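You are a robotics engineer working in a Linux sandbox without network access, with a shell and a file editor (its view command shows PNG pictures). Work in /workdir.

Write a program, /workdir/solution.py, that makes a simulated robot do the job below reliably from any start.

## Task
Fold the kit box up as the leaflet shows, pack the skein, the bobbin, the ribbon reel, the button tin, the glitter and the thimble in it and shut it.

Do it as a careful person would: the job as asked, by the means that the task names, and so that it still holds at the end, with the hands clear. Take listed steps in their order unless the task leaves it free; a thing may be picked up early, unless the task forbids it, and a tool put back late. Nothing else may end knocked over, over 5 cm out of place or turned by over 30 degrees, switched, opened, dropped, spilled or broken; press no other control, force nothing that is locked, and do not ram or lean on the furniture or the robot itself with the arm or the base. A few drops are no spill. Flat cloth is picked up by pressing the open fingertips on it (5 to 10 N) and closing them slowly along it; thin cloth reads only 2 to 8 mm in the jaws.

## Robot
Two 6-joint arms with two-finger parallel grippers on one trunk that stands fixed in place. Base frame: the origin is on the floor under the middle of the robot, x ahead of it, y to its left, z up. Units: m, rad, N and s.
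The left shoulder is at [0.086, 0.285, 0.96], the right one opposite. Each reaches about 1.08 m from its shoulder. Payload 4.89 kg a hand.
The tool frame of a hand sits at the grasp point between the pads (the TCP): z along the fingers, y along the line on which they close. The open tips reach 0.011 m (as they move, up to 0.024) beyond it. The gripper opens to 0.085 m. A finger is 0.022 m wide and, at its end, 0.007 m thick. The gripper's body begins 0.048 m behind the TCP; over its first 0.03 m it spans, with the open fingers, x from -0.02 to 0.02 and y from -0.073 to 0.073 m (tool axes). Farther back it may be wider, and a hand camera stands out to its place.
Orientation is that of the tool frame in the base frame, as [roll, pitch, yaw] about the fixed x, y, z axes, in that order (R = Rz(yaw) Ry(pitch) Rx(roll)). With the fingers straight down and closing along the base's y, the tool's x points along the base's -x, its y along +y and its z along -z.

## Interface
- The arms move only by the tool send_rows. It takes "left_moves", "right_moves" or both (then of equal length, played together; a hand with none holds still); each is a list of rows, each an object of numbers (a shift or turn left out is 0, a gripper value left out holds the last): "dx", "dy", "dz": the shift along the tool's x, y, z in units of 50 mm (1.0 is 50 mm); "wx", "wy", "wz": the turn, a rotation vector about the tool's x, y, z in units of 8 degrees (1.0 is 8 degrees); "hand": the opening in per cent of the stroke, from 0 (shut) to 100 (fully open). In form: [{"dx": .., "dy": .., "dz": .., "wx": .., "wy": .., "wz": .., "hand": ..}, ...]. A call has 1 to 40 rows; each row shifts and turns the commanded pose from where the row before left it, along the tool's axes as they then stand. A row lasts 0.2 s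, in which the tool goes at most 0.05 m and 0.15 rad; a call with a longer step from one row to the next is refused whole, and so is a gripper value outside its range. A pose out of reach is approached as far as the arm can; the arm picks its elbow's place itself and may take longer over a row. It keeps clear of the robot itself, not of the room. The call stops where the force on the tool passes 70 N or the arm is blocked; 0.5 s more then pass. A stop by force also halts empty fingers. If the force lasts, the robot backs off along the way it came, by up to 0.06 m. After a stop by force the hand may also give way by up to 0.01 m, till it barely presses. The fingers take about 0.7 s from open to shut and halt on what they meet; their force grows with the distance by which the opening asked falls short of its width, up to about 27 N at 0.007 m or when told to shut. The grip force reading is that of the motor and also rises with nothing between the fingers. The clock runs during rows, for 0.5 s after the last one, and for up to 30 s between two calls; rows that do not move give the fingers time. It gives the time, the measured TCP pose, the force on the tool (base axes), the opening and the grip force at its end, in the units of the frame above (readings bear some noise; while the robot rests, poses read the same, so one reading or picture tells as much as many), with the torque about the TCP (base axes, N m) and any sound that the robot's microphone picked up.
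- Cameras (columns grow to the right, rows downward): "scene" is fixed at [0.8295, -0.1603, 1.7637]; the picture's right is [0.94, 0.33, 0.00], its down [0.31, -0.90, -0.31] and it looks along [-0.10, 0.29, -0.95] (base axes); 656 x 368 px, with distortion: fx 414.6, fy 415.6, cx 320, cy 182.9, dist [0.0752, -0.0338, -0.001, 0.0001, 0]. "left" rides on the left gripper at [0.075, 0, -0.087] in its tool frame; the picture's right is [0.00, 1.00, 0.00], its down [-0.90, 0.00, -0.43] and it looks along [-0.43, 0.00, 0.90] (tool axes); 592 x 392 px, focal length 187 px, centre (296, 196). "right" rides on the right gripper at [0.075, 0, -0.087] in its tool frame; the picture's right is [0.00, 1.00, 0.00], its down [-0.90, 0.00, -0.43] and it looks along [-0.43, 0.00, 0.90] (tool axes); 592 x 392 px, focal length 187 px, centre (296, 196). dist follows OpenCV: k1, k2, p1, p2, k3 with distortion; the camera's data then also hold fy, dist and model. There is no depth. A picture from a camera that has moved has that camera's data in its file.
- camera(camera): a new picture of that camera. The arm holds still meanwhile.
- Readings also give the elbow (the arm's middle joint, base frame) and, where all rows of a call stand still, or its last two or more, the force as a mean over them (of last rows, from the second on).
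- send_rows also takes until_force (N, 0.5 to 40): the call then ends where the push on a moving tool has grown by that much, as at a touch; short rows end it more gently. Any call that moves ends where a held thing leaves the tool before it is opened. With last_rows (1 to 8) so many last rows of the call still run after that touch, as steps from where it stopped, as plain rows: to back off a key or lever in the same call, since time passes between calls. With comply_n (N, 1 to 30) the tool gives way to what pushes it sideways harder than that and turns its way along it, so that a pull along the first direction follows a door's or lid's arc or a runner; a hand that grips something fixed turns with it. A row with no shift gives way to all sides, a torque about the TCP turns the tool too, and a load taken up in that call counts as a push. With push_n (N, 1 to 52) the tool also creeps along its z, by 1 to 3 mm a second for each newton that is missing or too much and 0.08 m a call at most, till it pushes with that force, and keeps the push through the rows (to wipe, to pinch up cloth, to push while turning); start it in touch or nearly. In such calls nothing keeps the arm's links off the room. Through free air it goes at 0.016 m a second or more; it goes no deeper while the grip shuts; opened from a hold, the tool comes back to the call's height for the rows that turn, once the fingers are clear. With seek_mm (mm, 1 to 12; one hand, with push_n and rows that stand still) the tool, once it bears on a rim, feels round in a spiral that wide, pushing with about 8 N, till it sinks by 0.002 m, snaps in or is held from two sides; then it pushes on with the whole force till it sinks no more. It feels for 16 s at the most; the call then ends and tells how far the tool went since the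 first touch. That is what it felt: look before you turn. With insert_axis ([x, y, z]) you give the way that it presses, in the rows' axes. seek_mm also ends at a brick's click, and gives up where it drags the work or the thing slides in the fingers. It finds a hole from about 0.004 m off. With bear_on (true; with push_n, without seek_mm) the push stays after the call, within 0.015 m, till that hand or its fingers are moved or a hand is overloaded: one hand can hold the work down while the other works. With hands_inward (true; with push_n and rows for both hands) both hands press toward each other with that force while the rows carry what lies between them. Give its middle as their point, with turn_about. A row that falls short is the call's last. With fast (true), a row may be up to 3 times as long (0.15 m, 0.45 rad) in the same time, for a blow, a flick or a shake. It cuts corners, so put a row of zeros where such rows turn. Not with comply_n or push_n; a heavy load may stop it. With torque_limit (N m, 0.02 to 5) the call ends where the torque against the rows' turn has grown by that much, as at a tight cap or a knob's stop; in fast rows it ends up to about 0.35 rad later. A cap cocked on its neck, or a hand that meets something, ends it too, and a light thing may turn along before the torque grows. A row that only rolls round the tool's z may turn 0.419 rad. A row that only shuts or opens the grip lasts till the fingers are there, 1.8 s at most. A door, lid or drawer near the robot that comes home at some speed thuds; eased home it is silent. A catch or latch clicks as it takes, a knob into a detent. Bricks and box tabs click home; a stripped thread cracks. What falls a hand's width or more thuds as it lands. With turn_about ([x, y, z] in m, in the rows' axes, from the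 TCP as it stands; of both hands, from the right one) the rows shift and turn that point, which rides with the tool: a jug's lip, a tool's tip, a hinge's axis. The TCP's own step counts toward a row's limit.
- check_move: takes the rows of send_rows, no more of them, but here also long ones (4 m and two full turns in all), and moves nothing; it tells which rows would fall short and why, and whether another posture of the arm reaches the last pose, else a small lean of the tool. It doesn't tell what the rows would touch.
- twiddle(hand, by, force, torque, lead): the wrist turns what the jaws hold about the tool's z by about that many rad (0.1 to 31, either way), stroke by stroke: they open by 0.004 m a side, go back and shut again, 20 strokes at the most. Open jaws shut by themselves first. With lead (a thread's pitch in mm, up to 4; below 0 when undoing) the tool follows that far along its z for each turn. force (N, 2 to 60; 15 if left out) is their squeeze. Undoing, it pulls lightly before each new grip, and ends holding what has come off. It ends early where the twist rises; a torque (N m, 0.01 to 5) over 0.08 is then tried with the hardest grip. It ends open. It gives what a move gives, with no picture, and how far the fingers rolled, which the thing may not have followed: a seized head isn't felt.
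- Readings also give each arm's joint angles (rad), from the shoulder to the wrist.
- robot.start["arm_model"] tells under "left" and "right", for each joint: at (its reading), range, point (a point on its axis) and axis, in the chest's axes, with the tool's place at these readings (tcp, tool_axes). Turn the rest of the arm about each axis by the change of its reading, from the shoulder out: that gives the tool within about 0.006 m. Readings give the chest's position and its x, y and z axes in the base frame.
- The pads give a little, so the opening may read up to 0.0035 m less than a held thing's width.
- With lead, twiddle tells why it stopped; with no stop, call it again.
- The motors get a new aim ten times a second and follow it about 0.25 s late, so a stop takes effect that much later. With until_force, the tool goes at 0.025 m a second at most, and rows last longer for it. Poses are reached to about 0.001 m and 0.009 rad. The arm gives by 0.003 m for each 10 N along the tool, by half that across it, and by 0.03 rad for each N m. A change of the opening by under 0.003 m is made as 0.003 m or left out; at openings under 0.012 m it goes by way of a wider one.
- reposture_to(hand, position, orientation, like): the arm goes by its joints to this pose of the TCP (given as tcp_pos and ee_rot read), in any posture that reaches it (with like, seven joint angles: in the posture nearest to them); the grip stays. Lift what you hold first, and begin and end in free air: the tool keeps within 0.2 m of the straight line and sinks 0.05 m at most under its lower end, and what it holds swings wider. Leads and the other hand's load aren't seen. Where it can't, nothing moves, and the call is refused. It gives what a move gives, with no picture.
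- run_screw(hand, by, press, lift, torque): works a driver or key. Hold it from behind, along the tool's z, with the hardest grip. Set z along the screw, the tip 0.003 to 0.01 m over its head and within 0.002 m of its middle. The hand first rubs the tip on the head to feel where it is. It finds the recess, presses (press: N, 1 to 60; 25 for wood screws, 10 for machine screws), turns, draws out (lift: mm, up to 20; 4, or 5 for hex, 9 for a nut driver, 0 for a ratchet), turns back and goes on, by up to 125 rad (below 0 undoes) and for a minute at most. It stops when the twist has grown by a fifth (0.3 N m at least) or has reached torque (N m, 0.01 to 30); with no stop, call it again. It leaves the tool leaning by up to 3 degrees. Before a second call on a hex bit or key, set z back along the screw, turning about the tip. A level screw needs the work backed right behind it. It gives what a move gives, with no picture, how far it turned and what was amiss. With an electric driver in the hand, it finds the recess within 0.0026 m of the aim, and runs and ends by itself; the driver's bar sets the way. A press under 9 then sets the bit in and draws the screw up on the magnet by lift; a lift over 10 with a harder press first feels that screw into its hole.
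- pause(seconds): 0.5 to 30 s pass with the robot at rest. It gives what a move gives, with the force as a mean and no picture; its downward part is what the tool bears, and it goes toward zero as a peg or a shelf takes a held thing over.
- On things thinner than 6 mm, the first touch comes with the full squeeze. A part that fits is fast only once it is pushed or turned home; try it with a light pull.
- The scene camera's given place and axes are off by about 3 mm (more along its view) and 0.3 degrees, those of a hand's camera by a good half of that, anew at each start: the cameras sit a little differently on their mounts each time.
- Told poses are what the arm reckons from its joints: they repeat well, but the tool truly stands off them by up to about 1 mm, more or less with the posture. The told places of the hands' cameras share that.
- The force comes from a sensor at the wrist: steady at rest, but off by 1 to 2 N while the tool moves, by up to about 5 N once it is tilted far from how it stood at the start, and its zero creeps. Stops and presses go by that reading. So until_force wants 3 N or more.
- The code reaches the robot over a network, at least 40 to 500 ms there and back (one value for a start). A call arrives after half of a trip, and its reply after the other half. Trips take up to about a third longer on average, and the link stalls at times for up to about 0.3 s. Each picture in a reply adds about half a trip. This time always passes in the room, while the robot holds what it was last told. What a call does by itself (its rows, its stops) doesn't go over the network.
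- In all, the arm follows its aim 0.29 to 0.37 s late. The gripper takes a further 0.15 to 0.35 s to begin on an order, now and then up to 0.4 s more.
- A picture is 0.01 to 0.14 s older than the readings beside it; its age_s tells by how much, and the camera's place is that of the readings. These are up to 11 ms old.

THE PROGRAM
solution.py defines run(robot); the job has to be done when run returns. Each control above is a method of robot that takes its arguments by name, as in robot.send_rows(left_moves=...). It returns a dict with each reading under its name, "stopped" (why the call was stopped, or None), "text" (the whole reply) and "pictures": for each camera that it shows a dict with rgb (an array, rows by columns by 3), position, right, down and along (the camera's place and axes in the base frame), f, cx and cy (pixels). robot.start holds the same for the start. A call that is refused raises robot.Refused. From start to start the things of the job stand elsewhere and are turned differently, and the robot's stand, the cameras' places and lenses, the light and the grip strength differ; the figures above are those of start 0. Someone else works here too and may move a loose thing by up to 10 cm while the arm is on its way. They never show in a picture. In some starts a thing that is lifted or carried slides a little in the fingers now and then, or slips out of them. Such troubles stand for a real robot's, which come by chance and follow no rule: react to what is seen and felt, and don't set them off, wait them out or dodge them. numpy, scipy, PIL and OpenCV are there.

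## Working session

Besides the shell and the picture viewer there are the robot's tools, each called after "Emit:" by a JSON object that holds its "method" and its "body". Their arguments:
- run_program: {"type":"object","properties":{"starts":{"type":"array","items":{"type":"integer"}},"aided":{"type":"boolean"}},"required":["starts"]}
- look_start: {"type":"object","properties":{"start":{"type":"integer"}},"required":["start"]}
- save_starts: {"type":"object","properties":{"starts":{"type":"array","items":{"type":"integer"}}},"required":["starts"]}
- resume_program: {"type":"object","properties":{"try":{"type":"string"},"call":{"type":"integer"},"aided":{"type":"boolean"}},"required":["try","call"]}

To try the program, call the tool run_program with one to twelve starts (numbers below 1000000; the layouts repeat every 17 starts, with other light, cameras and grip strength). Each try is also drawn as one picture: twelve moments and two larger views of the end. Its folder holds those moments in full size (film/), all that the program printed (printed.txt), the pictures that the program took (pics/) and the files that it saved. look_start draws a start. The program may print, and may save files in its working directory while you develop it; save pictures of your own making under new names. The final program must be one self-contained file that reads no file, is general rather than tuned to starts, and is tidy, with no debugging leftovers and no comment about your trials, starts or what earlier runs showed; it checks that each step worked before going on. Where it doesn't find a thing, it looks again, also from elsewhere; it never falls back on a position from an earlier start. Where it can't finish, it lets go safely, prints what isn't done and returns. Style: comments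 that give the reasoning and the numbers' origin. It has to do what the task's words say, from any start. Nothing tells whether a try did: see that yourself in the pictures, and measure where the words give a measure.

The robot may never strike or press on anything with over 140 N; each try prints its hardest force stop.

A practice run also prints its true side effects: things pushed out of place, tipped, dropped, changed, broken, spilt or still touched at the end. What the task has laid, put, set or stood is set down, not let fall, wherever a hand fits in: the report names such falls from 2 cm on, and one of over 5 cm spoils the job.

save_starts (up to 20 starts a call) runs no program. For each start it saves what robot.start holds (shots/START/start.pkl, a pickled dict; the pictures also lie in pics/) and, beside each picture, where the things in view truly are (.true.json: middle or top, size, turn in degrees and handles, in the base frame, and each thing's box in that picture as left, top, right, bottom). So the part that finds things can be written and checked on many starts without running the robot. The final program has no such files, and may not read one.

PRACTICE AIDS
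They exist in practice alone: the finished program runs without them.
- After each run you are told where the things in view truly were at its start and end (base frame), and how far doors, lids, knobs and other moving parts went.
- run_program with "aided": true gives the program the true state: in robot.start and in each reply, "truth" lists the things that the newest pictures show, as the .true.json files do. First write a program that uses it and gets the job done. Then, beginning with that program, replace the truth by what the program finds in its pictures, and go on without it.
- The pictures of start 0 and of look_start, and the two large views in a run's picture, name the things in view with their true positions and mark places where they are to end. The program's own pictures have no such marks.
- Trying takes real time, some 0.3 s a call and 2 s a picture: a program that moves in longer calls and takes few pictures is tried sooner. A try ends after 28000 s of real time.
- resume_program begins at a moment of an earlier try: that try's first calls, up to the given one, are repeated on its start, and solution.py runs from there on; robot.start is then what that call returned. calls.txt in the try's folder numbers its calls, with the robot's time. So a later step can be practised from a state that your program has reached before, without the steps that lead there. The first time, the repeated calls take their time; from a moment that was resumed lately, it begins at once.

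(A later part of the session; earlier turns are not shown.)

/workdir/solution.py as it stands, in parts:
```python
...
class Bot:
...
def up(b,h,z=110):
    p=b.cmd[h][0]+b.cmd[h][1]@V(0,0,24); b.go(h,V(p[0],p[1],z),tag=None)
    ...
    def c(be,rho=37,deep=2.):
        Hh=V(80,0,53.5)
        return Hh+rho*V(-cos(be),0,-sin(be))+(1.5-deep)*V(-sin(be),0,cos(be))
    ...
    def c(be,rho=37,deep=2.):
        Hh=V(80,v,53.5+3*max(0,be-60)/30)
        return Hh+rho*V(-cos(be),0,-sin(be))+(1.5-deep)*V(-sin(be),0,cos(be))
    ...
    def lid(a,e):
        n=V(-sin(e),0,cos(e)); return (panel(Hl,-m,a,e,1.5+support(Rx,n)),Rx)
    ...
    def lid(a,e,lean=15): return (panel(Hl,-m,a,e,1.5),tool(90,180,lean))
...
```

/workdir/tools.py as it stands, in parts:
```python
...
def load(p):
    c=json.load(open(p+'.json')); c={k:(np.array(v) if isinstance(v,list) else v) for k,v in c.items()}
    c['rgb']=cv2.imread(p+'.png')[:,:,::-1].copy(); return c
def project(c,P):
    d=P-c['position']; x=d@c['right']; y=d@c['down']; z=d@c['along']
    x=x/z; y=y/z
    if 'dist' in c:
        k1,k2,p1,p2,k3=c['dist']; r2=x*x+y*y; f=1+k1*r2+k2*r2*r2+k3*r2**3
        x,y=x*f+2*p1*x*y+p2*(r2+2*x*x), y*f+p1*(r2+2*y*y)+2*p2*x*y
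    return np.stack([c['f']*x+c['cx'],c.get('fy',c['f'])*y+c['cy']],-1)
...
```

View /workdir/tmp/a.png

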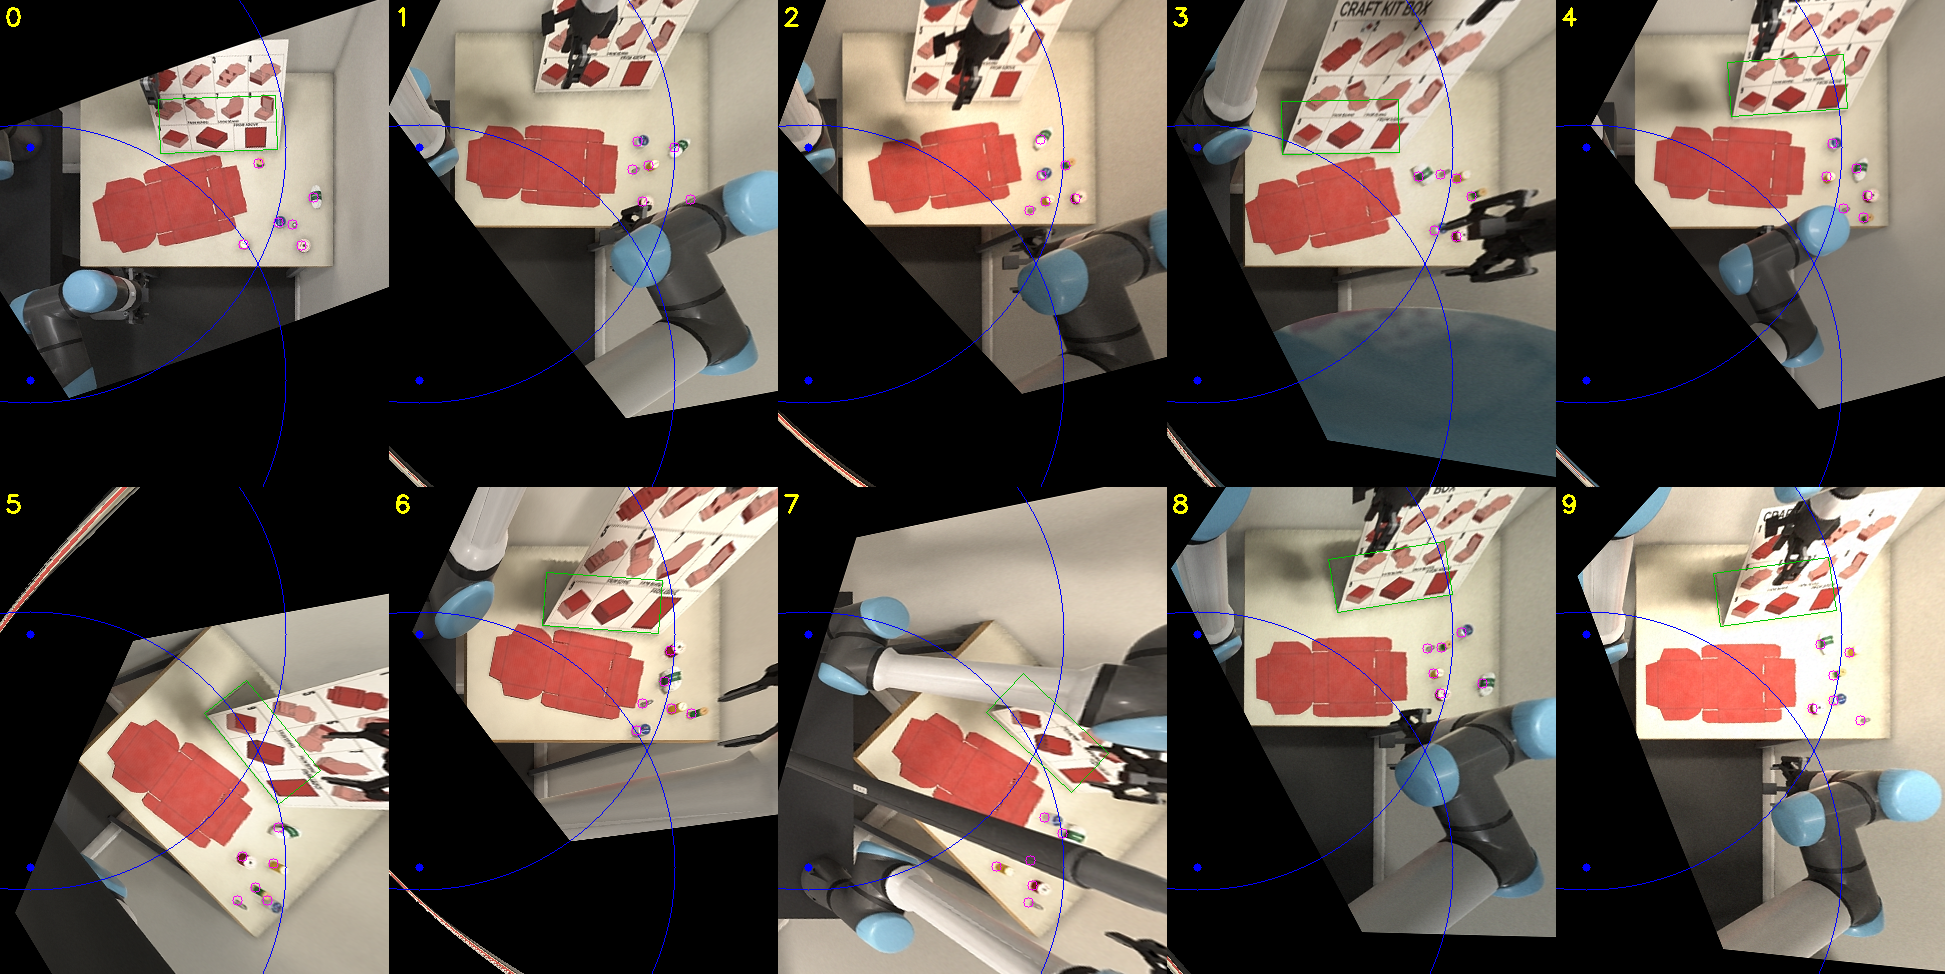

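View /workdir/tmp/b.png

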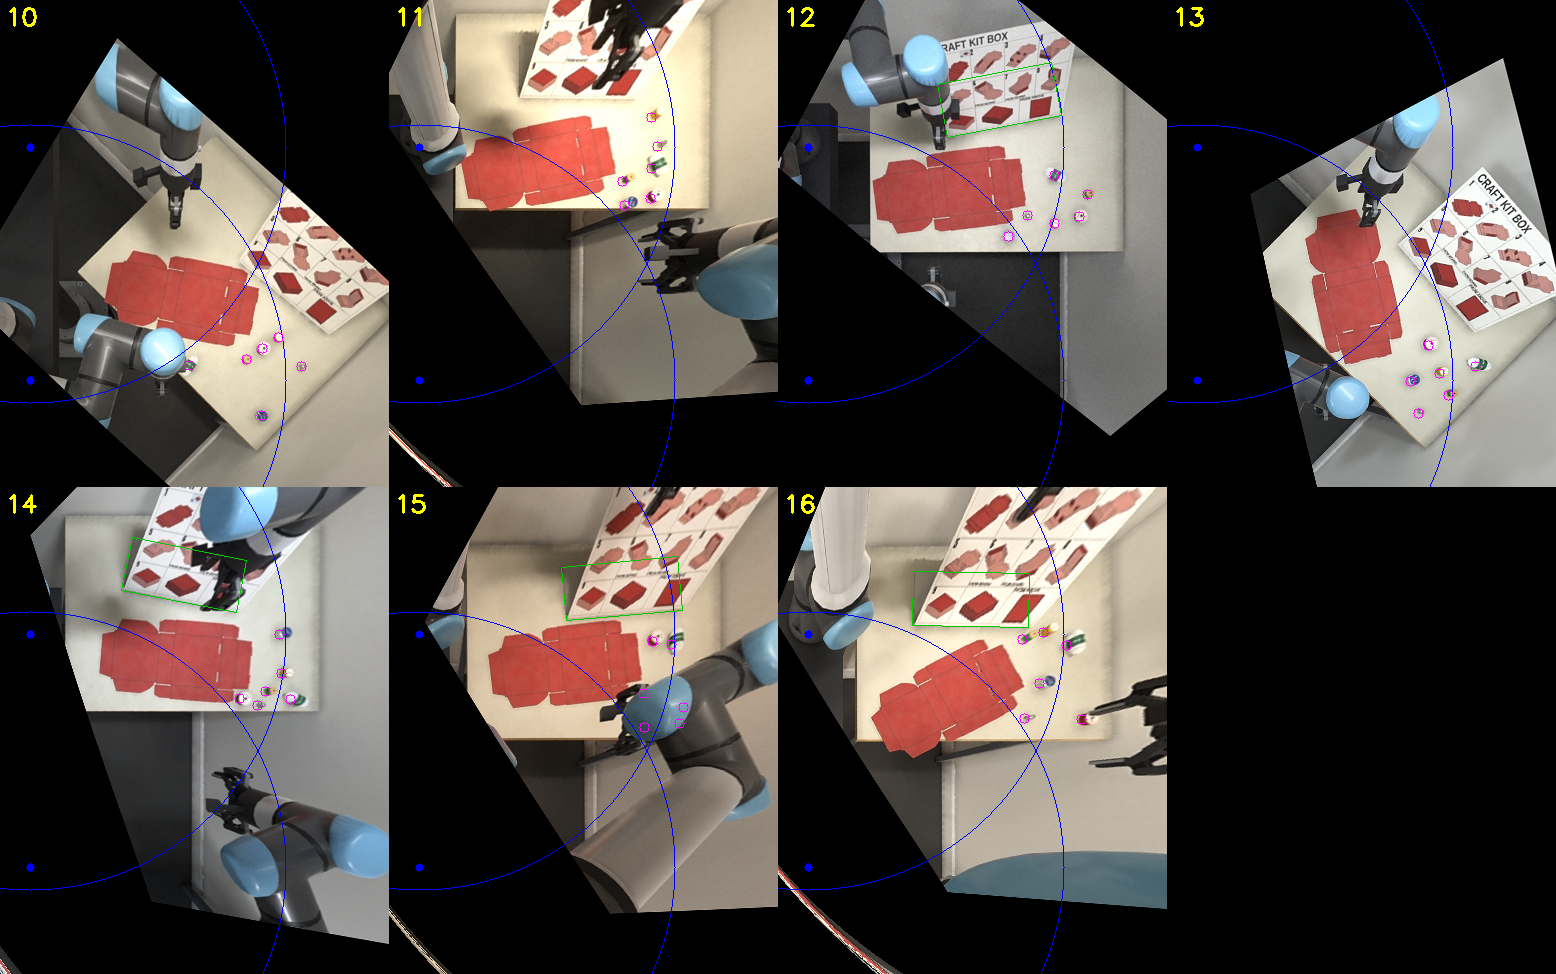

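View /workdir/start0/pics/000_scene.png

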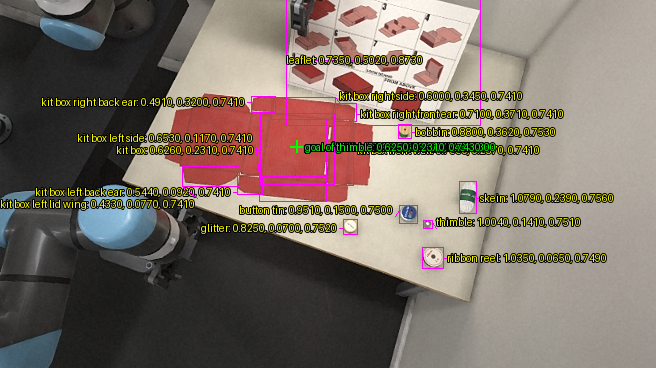

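```bash
cd /workdir; ls runs/019_start0/pics/*.png | wc -l; ls runs/019_start0/pics/ | grep png | tr '\n' ' '; echo; ls runs/023_start0/pics/ | grep png | tr '\n' ' '; echo;  ls runs/030_start0/pics/ | grep png | tr '\n' ' '; ls runs/019_start0; ls runs/019_start0/pics | head -12; cat shots/0/pics/000_right.true.json | head -c 2500
```

```text
28
000_left.png 000_right.png 000_scene.png 009_right.png 013_right.png 022_right.png 031_left.png 035_left.png 038_left.png 044_left.png 048_left.png 057_right.png 063_right.png 070_left.png 080_left.png 083_left.png 086_left.png 088_left.png 091_left.png 093_left.png 096_left.png 098_left.png 101_left.png 103_left.png 105_left.png 107_left.png 109_left.png 111_left.png 
114_left.png 117_scene.png 126_right.png 130_right.png 137_right.png 141_right.png 152_left.png 156_left.png 158_right.png 159_scene.png 
194_right.png 196_right.png 198_right.png 200_right.png 204_right.png 206_right.png 208_right.png 210_right.png 212_right.png 214_right.png 216_right.png 218_right.png 220_right.png 224_right.png 226_right.png 229_left.png 230_right.png 233_right.png 234_left.png 235_scene.png calls.txt
film
film.png
pics
printed.txt
solution.py
state.txt
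000_left.json
000_left.png
000_right.json
000_right.png
000_scene.json
000_scene.png
009_right.json
009_right.png
013_right.json
013_right.png
022_right.json
022_right.png
{"time_s": 0.0, "things": [{"name": "kit box", "centre": [0.626, 0.231, 0.741], "size": [0.183, 0.173, 0.003], "yaw": 103.0, "tilt": 0, "foot_top_z": [0.74, 0.743], "box": [431, 140, 555, 241]}, {"name": "skein", "centre": [1.079, 0.239, 0.756], "size": [0.081, 0.035, 0.032], "yaw": -86.0, "tilt": 0, "foot_top_z": [0.74, 0.772]}, {"name": "kit box inside", "top": [0.625, 0.231, 0.743], "size": [0.156, 0.136], "yaw": 103.0}, {"name": "bobbin", "centre": [0.88, 0.362, 0.753], "size": [0.028, 0.028, 0.027], "yaw": 143.0, "tilt": 0, "foot_top_z": [0.74, 0.767], "box": [487, 285, 509, 300]}, {"name": "ribbon reel", "centre": [1.035, 0.065, 0.749], "size": [0.046, 0.046, 0.019], "yaw": 67.0, "tilt": 0, "foot_top_z": [0.74, 0.759], "box": [355, 321, 374, 338]}, {"name": "button tin", "centre": [0.951, 0.15, 0.75], "size": [0.042, 0.042, 0.021], "yaw": -91.0, "tilt": 0, "foot_top_z": [0.74, 0.761], "box": [393, 306, 399, 318]}, {"name": "glitter", "centre": [0.825, 0.07, 0.752], "size": [0.032, 0.032, 0.024], "yaw": -24.0, "tilt": 0, "foot_top_z": [0.74, 0.764]}, {"name": "thimble", "centre": [1.004, 0.141, 0.751], "size": [0.02, 0.02, 0.022], "yaw": 42.0, "tilt": 0, "foot_top_z": [0.74, 0.762], "box": [389, 317, 396, 327]}, {"name": "leaflet", "centre": [0.735, 0.502, 0.873], "size": [0.42, 0.193, 0.265], "yaw": 2.0, "tilt": 0, "foot_top_z": [0.74, 1.005], "box": [508, 172, 592, 363]}, {"name": "kit box left back ear", "centre": [0.544, 0.092, 0.741], "handles": [[0.52, 0.097, 0.741]], "moves": "turns", "axis": [-0.23, 0.97, 0.0], "pivot": [0.572, 0.098, 0.741], "now": 0.0, "shut_open": [90.0, 0.0], "box": [409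, 132, 440, 172]}, {"name": "kit box right side", "centre": [0.6, 0.345, 0.741], "moves": "turns", "axis": [0.97, 0.23, 0.0], "pivot": [0.606, 0.32, 0.741], "now": 0.0, "shut_open": [90.0, 0.0], "box": [525, 135, 589, 224]}, {"name": "kit box left lid wing", "centre": [0.433, 0.077, 0.741], "handles": [[0.425, 0.06, 0.741]], "moves": "turns", "axis": [-0.97, -0.23, 0.0], "pivot": [0.432, 0.097, 0.741], "now": 0.0, "shut_open": [90.0, 0.0], "box": [418, 10, 458, 130]}, {"name": "kit box right front ear", "centre": [0.71, 0.371, 0.741], "handles": [[0.733, 0.372, 0.741]], "moves": "turns", "axis": [0.23, -0.97, 0.0], "pivot": [0.681, 0.365, 0.741], "now": -0.0, "shut_open": [90.0, 0.0], "box": [518, 220, 551, 246]}, {"name": "kit box right back ear", "centre": [0.491, 0.32, 0.741], "handles": [[0.471, 0.311, 0.741]], "moves": "turns", "axis": [-0.23, 0.97, 0.
```

```bash
cd /workdir; python3 - <<'E'
import cv2,numpy as np
fs=['019_start0/pics/013_right','019_start0/pics/035_left','019_start0/pics/048_left','019_start0/pics/070_left','023_start0/pics/158_right','030_start0/pics/234_left']
ims=[cv2.imread('runs/'+f+'.png') for f in fs]
cv2.imwrite('tmp/a.png',np.vstack([np.hstack(ims[:3]),np.hstack(ims[3:])]))
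E
```

```text
(no output)
```

View /workdir/tmp/a.png

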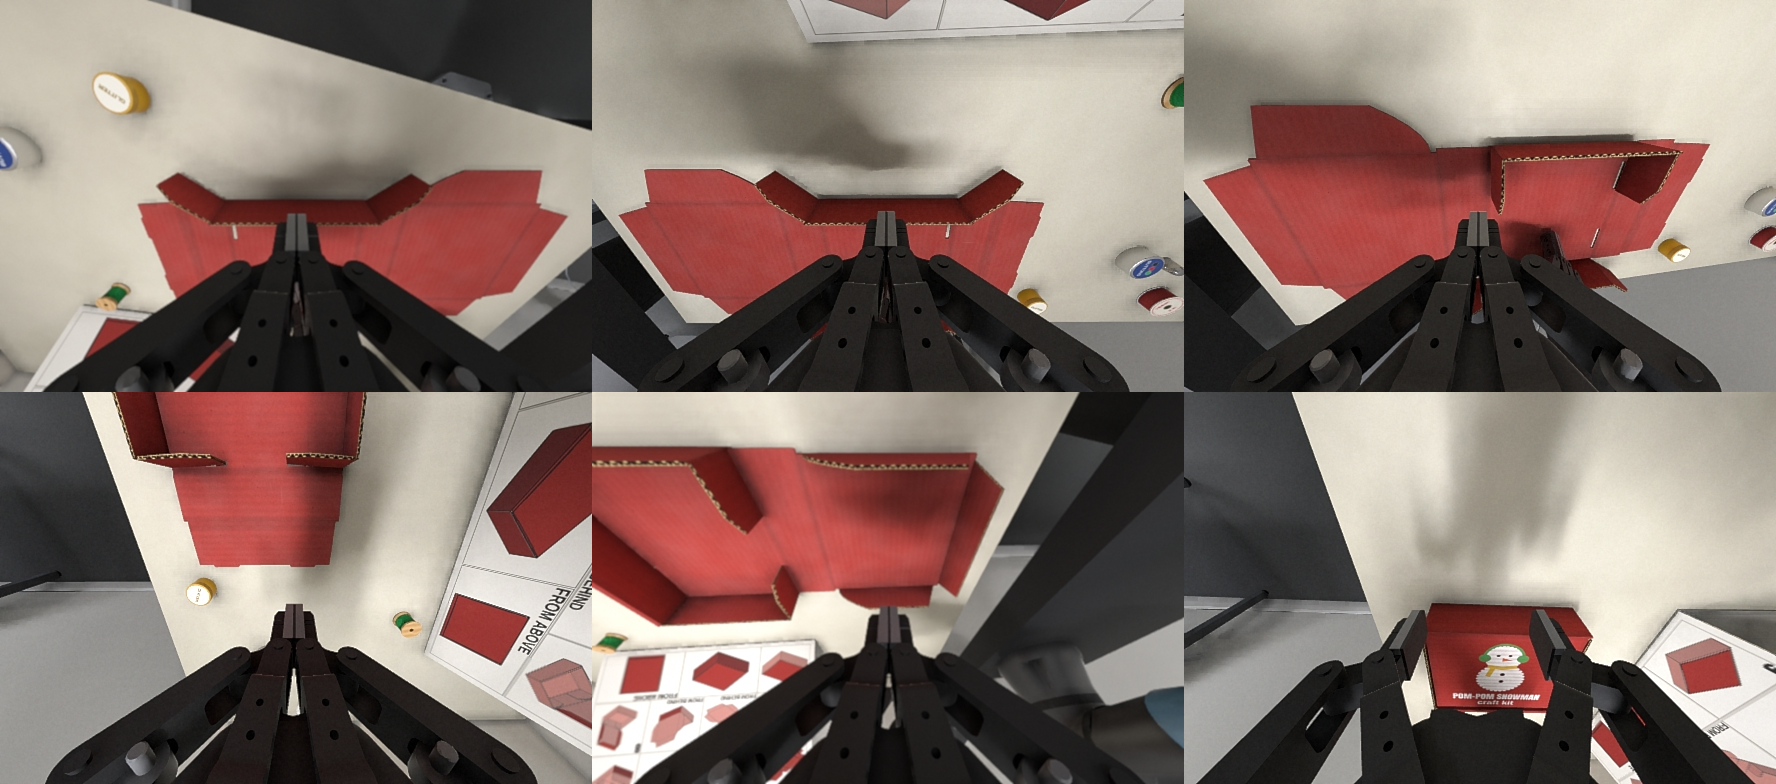

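```bash
mkdir -p /workdir/src && cd /workdir/src && cat > a_head.py <<'E'
"""Fold a flat card kit box, pack six craft things in it and shut it.

The job, in the leaflet's order: sides, ears, front wall rolled over into its slots, lid wings
and tuck flap, back wall, the six things, lid.  One hand pins the card while the other bends it.

Every step is written once, as a script of tool poses.  The script is first rehearsed on a model
of the arms and the room, for each way of sharing it between the hands; the best way is played,
and a picture then tells whether the step took.

Lengths are in mm, angles in degrees and forces in N.  Poses are 4 x 4 matrices in the robot's
base frame.  The box has its own frame: the origin is on the table under the middle of its floor,
u runs to the front wall, v to the left of u and z up.
"""
import copy
import itertools
import math

import cv2
import numpy as np
from scipy.spatial.transform import Rotation

LEFT, RIGHT = 'left', 'right'
OTHER = {LEFT: RIGHT, RIGHT: LEFT}


class Trouble(Exception):
    """A step did not go as it should; the text says how."""


class NoWay(Trouble):
    """The arms cannot make a move, or not without hitting something."""


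# ---------------------------------------------------------------------------------------------
# Geometry
# ---------------------------------------------------------------------------------------------

def vec(*values):
    return np.array(values, float)


UP = vec(0, 0, 1)


def sin(degrees):
    return math.sin(math.radians(degrees))


def cos(degrees):
    return math.cos(math.radians(degrees))


def wrap(degrees):
    return (degrees + 180) % 360 - 180


def heading(degrees):
    return vec(cos(degrees), sin(degrees), 0)


def azimuth(direction):
    return math.degrees(math.atan2(direction[1], direction[0]))


def norm(vectors):
    return np.linalg.norm(vectors, axis=-1)


def dot(a, b):
    return (a * b).sum(-1)


def turn(axis, degrees):
    """Rotation about a unit axis (Rodrigues' formula)."""
    x, y, z = axis
    k = np.array([[0, -z, y], [z, 0, -x], [-y, x, 0]])
    return np.eye(3) + sin(degrees) * k + (1 - cos(degrees)) * k @ k


def frame(origin, axes=np.eye(3)):
    pose = np.eye(4)
    pose[:3, :3], pose[:3, 3] = axes, origin
    return pose


def level(origin, yaw):
    return frame(origin, turn(UP, yaw))


def invert(pose):
    return frame(-pose[:3, 3] @ pose[:3, :3], pose[:3, :3].T)


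def carry(pose, points):
    """Points given in a pose's own frame, as seen from outside it."""
    return np.asarray(points, float) @ pose[:3, :3].T + pose[:3, 3]


def shifted(pose, shift):
    return frame(pose[:3, 3] + shift, pose[:3, :3])


def apart(a, b):
    """Distance and angle between two poses."""
    cosine = (np.trace(a[:3, :3].T @ b[:3, :3]) - 1) / 2
    return norm(a[:3, 3] - b[:3, 3]), math.degrees(math.acos(np.clip(cosine, -1, 1)))


def between(a, b, count):
    """`count` poses in even steps from a (left out) to b."""
    share = np.arange(1, count + 1)[:, None] / count
    twist = Rotation.from_matrix(a[:3, :3].T @ b[:3, :3]).as_rotvec()
    poses = np.tile(np.eye(4), (count, 1, 1))
    poses[:, :3, :3] = a[:3, :3] @ Rotation.from_rotvec(share * twist).as_matrix()
    poses[:, :3, 3] = a[:3, 3] + share * (b[:3, 3] - a[:3, 3])
    return poses


def span(first, last, step):
    """Even steps of at most `step` from first to last, both included."""
    return np.linspace(first, last, max(1, math.ceil(abs(last - first) / step)) + 1)


def tool(camera, lean_to=0, lean=0):
    """Tool axes: fingers down, the camera toward one azimuth, the wrist leaning toward another."""
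    x = heading(camera)
    return turn(heading(lean_to + 90), lean) @ np.column_stack([x, np.cross(-UP, x), -UP])


class Solid:
    """A block with half sizes `half`, grown sideways by `radius` (so also a standing cylinder)."""

    def __init__(self, pose, half, radius=0):
        self.inverse, self.half, self.radius = invert(pose), vec(*half), radius

    def distance(self, points):
        out = np.maximum(np.abs(carry(self.inverse, points)) - self.half, 0)
        side = np.maximum(np.hypot(out[..., 0], out[..., 1]) - self.radius, 0)
        return np.hypot(side, out[..., 2])


E
cat > b_box.py <<'E'
# ---------------------------------------------------------------------------------------------
# The box
# ---------------------------------------------------------------------------------------------

# The blank's sizes, measured on pictures of it lying flat.
CARD = 3.0                  # thickness; the creases hinge at half of it
HALF_U, HALF_V = 86.5, 91.5  # the floor, from its middle to the creases
WALL = 51.5                 # front and back wall, crease to crease
SIDE = 50.7                 # side wall, crease to free edge
INNER = 47.5                # inner front wall, crease to free edge
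LID = 163.0                 # lid, crease to crease
FLAP = 42.5                 # tuck flap and lid wings, crease to free edge


def both_halves(half):
    return half + [(u, -v) for u, v in reversed(half)]


def blank_panels():
    """For each panel: its parent, a point of its crease, the way away from it, its outline."""
    panels = {'floor': (None, (0, 0), (0, 0), both_halves([(-86.5, 91.5), (86.5, 91.5)]))}
    for s, hand in ((-1, RIGHT), (1, LEFT)):
        side = [(-83, 91.5), (83, 91.5), (83, 142.2), (-83, 142.2)]
        panels[f'{hand} side'] = ('floor', (0, s * 91.5), (0, s), [(u, s * v) for u, v in side])
        ear = [(83, 94), (142, 94), (142, 130), (123, 140), (83, 140)]
        for e, end in ((1, 'front'), (-1, 'back')):
            panels[f'{hand} {end} ear'] = (f'{hand} side', (e * 83, s * 117), (e, 0),
                                           [(e * u, s * v) for u, v in ear])
    inner = [(144.5, 88), (192, 85), (192, 66), (195, 66), (195, 34), (192, 34)]
    panels.update({
        'front wall': ('floor', (86.5, 0), (1, 0), both_halves([(86.5, 91), (138, 91)])),
        'wall top': ('front wall', (138, 0), (1, 0), both_halves([(138, 88), (144.5, 88)])),
        'inner wall': ('wall top', (144.5, 0), (1, 0), both_halves(inner)),
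        'back wall': ('floor', (-86.5, 0), (-1, 0), both_halves([(-138, 91), (-86.5, 91)])),
        'lid': ('back wall', (-138, 0), (-1, 0), both_halves([(-301, 87), (-138, 87)])),
        'flap': ('lid', (-301, 0), (-1, 0), both_halves([(-343.5, 70), (-301, 82)])),
    })
    wing = [(-293, 87), (-145, 87), (-150, 101), (-160, 114), (-174, 124), (-190, 129.5),
            (-277, 129.5)]
    for s, hand in ((-1, RIGHT), (1, LEFT)):
        panels[f'{hand} wing'] = ('lid', (-235, s * 87), (0, s), [(u, s * v) for u, v in wing])
    return {name: (parent, vec(*crease, CARD / 2), vec(*out, 0), np.array(outline, float))
            for name, (parent, crease, out, outline) in panels.items()}


PANELS = blank_panels()


class Box:
    """Where the box is and how far each crease is bent (0 flat, 90 square)."""

    def __init__(self, origin, yaw):
        self.origin, self.yaw = vec(*origin), yaw
        self.angle = dict.fromkeys(PANELS, 0.0)

    def bent(self, angles):
        box = copy.deepcopy(self)
        box.angle.update(angles)
        return box

    @property
    def frame(self):
        return level(self.origin, self.yaw)

    def panel_frames(self):
        """For each panel, the pose that takes its place in the flat blank to where it is now."""
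        frames = {}
        for name, (parent, crease, out, _) in PANELS.items():
            axes = turn((out[1], -out[0], 0), self.angle[name])
            fold = frame(crease - axes @ crease, axes)
            frames[name] = frames[parent] @ fold if parent else self.frame
        return frames

    def corners(self):
        return {name: carry(pose, np.insert(PANELS[name][3], 2, CARD / 2, axis=1))
                for name, pose in self.panel_frames().items()}

    def solids(self):
        """The panels that stand up from the table, as obstacles."""
        solids = []
        for name, pose in self.panel_frames().items():
            if pose[2, 2] < cos(4) or pose[2, 3] > self.origin[2] + CARD:
                low, high = PANELS[name][3].min(0), PANELS[name][3].max(0)
                middle = frame(vec(*(low + high) / 2, CARD / 2))
                solids.append(Solid(pose @ middle, (*(high - low) / 2, CARD / 2)))
        return solids

    def pose(self, point, axes, spot=None):
        """The tool pose that puts a spot of the hand (the shut tips) at a point of this frame."""
        return self.frame @ frame(point - axes @ (TIP if spot is None else spot), axes)


def swung(crease, out, radius, angle, above=0, up=UP):
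    """The point of a panel bent by `angle` that lies `radius` from its crease and `above` its
    middle plane (positive on the inner face)."""
    along, normal = out * cos(angle) + up * sin(angle), up * cos(angle) - out * sin(angle)
    return crease + radius * along + above * normal


E
cat > c_arm.py <<'E'
# ---------------------------------------------------------------------------------------------
# The arms: inverse kinematics, and a body of spheres to keep them off things
# ---------------------------------------------------------------------------------------------

# From the arm_model that the robot gives; the left arm is the right one's mirror image.
SHOULDER = vec(60, -420, 960)
UPPER_ARM, FOREARM, WRIST_LINK, WRIST_OFFSET, WRIST_TO_TCP = 425, 392, 100, 134, 242
JOINT_LOW = vec(-2.967, -1.658, 0.035, -1.152, -2.967, -3.054)
JOINT_HIGH = vec(2.967, 1.955, 2.862, 4.765, 2.967, 3.054)
# Kept free at the joint stops (rad); most at the elbow, which gets slow and soft near straight.
JOINT_SPARE = vec(0.1, 0.1, 0.15, 0.1, 0.1, 0.1)

STROKE = 85                 # the jaws' full opening
TIP = vec(0, 0, 24)         # the shut tips' end, in the tool frame
PAD_X, PAD_Y = 11, 7.5      # half the shut tips' width and thickness


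def reach(opening):
    """How far the tips stand beyond the TCP: they swing on links 57.5 long."""
    return 24 - 57.2 + np.sqrt(57.5 ** 2 - (opening / 2 - 5.5) ** 2)


class Posture:
    """The joint angles and link places of an arm, elbow up, for a row of tool poses."""

    def __init__(self, side, poses):
        self.poses = poses = np.reshape(poses, (-1, 4, 4))
        self.mirror = mirror = vec(1, -1 if side == LEFT else 1, 1)
        x, z = poses[:, :3, 0] * mirror, poses[:, :3, 2] * mirror
        centre = poses[:, :3, 3] * mirror - WRIST_TO_TCP * z - SHOULDER
        spread = np.maximum(norm(centre[:, :2]), WRIST_OFFSET)
        pan = np.arctan2(centre[:, 1], centre[:, 0]) - np.arcsin(WRIST_OFFSET / spread)
        ahead = np.column_stack([np.cos(pan), np.sin(pan), 0 * pan])
        self.across = np.column_stack([-ahead[:, 1], ahead[:, 0], 0 * pan])
        link = np.cross(z, self.across)
        sine = np.maximum(norm(link), 1e-6)
        self.link = link = link / sine[:, None]
        self.wrist = centre - WRIST_LINK * link - WRIST_OFFSET * self.across
        far, high = dot(self.wrist, ahead), self.wrist[:, 2]
        cosine = (far ** 2 + high ** 2 - UPPER_ARM ** 2 - FOREARM ** 2) / (2 * UPPER_ARM * FOREARM)
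        bend = np.arccos(np.clip(cosine, -1, 1))
        lift = np.arctan2(far, high) - np.arctan2(FOREARM * np.sin(bend),
                                                  UPPER_ARM + FOREARM * np.cos(bend))
        self.elbow = UPPER_ARM * (ahead * np.sin(lift)[:, None] + UP * np.cos(lift)[:, None])
        self.joints = np.column_stack([
            pan, lift, bend, lift + bend + np.arctan2(link[:, 2], dot(link, ahead)),
            np.arctan2(sine, dot(z, self.across)),
            np.arctan2(dot(np.cross(x, link), z), -dot(link, x))])
        room = np.minimum(self.joints - JOINT_LOW, JOINT_HIGH - self.joints)
        self.spare = (room / JOINT_SPARE).min(1)    # 1 or more where all joints have their spare

    def smooth(self):
        """False where the last joint would have to pass its stop from one pose to the next."""
        return np.abs(np.diff(self.joints[:, 5])).max(initial=0) < math.pi

    def rolled_to(self, roll):
        """The same poses, turned about the fingers till the last joint reads `roll`."""
        by = (roll - self.joints[:, 5]) * self.mirror[1]
        poses = self.poses.copy()
        poses[:, :3, :3] = poses[:, :3, :3] @ Rotation.from_rotvec(by[:, None] * UP).as_matrix()
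        return poses

    def spheres(self, opening):
        """Centres (pose, sphere, 3) of the spheres of the hand and then of the links."""
        hand = hand_spheres(np.broadcast_to(opening, len(self.poses)))
        hand = hand @ self.poses[:, :3, :3].transpose(0, 2, 1) + self.poses[:, None, :3, 3]
        parts = np.stack([self.elbow, self.wrist, self.across, self.link], axis=1)
        links = (LINK_SPHERES[:, :4] @ parts + SHOULDER) * self.mirror
        return np.concatenate([hand, links], axis=1)


def finger_spheres():
    """Spheres of both fingers, from the gripper's outline: x, y, z and radius when shut, and the
    share of the tips' motion that each one follows."""
    rows = [(5.5, 3, 18, 6.5, 1), (5.5, 3, 7, 6.5, 1), (5.5, 3.5, -6, 7.5, 1),   # pad
            (4, 12, -23, 12, 1),                                                 # its carrier
            (6, 31, -38, 13, 0.75), (6, 48, -56, 14, 0.35), (0, 46, -74, 18, 0.2),  # outer link
            (10, 12, -40, 11, 0.5)]                                              # inner link
    return np.array([(x * i, y * j, z, r, share) for x, y, z, r, share in rows
                     for i in ((1, -1) if x else (1,)) for j in (1, -1)], float)


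FINGER_SPHERES = finger_spheres()
# Palm, body and wrist along the tool's z, then the camera and its bracket.
BODY_SPHERES = np.array([(0, -20, -70, 24), (0, 20, -70, 24), (0, 0, -102, 42), (0, 0, -135, 42),
                         (0, 0, -170, 43), (0, 0, -205, 43), (0, 0, -255, 45),
                         (50, 0, -112, 24), (80, -8, -102, 24), (80, 8, -102, 24)], float)
# Shares of (elbow, wrist, across, wrist link) that lead from the shoulder to each centre, and
# its radius: shoulder, upper arm, elbow, forearm, and the two wrist housings.
LINK_SPHERES = np.array(
    [(0, 0, 0, 0, 75), (0, 0, 150, 0, 68)]
    + [(s, 0, 138, 0, 55) for s in (0.2, 0.4, 0.6, 0.8)]
    + [(1, 0, across, 0, 64) for across in (20, 85, 150)]
    + [(1 - s, s, 7, 0, 45) for s in np.linspace(0.15, 0.88, 7)]
    + [(0, 1, across, 0, 45) for across in (-10, 40, 85)]
    + [(0, 1, 134, along, 45) for along in (-10, 45, 105)], float)
RADII = np.concatenate([FINGER_SPHERES[:, 3], BODY_SPHERES[:, 3], LINK_SPHERES[:, 4]])
PADS = 16                                           # the first so many spheres: pads and carriers
HAND = len(FINGER_SPHERES) + len(BODY_SPHERES)      # the first so many: the whole hand


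def hand_spheres(openings):
    """Centres of the hand's spheres in the tool frame, for each opening."""
    fingers = np.tile(FINGER_SPHERES[:, :3], (len(openings), 1, 1))
    follows = FINGER_SPHERES[:, 4]
    fingers[..., 1] += np.sign(FINGER_SPHERES[:, 1]) * follows * openings[:, None] / 2
    fingers[..., 2] += follows * (reach(openings)[:, None] - TIP[2])
    return np.concatenate([fingers, np.tile(BODY_SPHERES[:, :3], (len(openings), 1, 1))], axis=1)


def sphere_gaps(a, a_radii, b, b_radii):
    """Gaps (pose, sphere of a, sphere of b) between two sets of spheres."""
    squares = dot(a, a)[..., None] + dot(b, b)[..., None, :] - 2 * a @ np.swapaxes(b, -1, -2)
    return np.sqrt(np.maximum(squares, 0)) - a_radii[:, None] - b_radii


E
cd /workdir; cat > build.py <<'E'
import glob,sys
src=''.join(open(f).read() for f in sorted(glob.glob('/workdir/src/*.py')))
open('/workdir/core.py','w').write(src.rstrip()+'\n')
if len(sys.argv)>1:
    extra=''.join(open(f).read() for f in sys.argv[1:] if f!='final')
    open('/workdir/solution.py','w').write(src.rstrip()+'\n'+extra)
E
python3 build.py; cat > t_sph.py <<'E'
from core import *
import pickle,tools
ims=[]
for i in (0,3,7,10,12,13,14,16,1):
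    d=pickle.load(open(f'shots/{i}/start.pkl','rb')); c=tools.load(f'shots/{i}/pics/000_scene'); im=cv2.resize(c['rgb'][:,:,::-1],None,fx=1,fy=1).copy()
    for h in (LEFT,RIGHT):
        T=frame(np.array(d[h+'_tcp_pos'])*1000,Rotation.from_euler('xyz',d[h+'_ee_rot']).as_matrix()); P=Posture(h,T)
        if i==0: print(P.joints.round(3),d[h+'_joint angles'],Posture(h,P.rolled_to(1.0)).joints.round(2))
        S=P.spheres(85.)[0]/1000
        for p,r in zip(S,RADII):
            z=(p-c['position'])@c['along']
            if z>0.1 and norm(p-c['position'])<z*1.6:
                q=tools.project(c,p); cv2.circle(im,(int(q[0]*16),int(q[1]*16)),int(16*r/1000*c['f']/z),(0,255,0),1,cv2.LINE_AA,4)
    ims.append(im)
cv2.imwrite('tmp/a.png',np.vstack([np.hstack(ims[i:i+3]) for i in (0,3,6)]))
for i in range(17): print(i,tools.load(f'shots/{i}/pics/000_scene')['position'].round(2),end='; ')
E
python3 t_sph.py
```

```text
[[-0.194  0.122  1.643  1.765  1.57  -0.193]] [-0.194, 0.122, 0.0, 1.644, 1.765, 1.571, -0.192] [[-0.19  0.12  1.64  1.76  1.57  1.  ]]
[[0.304 0.216 1.762 1.978 1.571 0.304]] [0.304, 0.216, 0.0, 1.761, 1.977, 1.571, 0.304] [[0.3  0.22 1.76 1.98 1.57 1.  ]]
0 [ 0.83 -0.16  1.76]; 1 [ 0.19 -0.12  1.66]; 2 [ 0.21 -0.12  1.59]; 3 [ 0.01 -0.16  1.46]; 4 [ 0.29 -0.15  1.68]; 5 [-0.1   0.06  1.35]; 6 [-0.08 -0.23  1.35]; 7 [-0.75  0.25  1.8 ]; 8 [ 0.16 -0.05  1.64]; 9 [ 0.12 -0.09  1.67]; 10 [ 0.52 -0.5   1.81]; 11 [ 0.06 -0.09  1.56]; 12 [0.64 0.02 1.8 ]; 13 [ 0.29 -0.4   1.83]; 14 [0.12 0.08 1.61]; 15 [ 0.12 -0.22  1.55]; 16 [ 0.   -0.15  1.39]; 
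```

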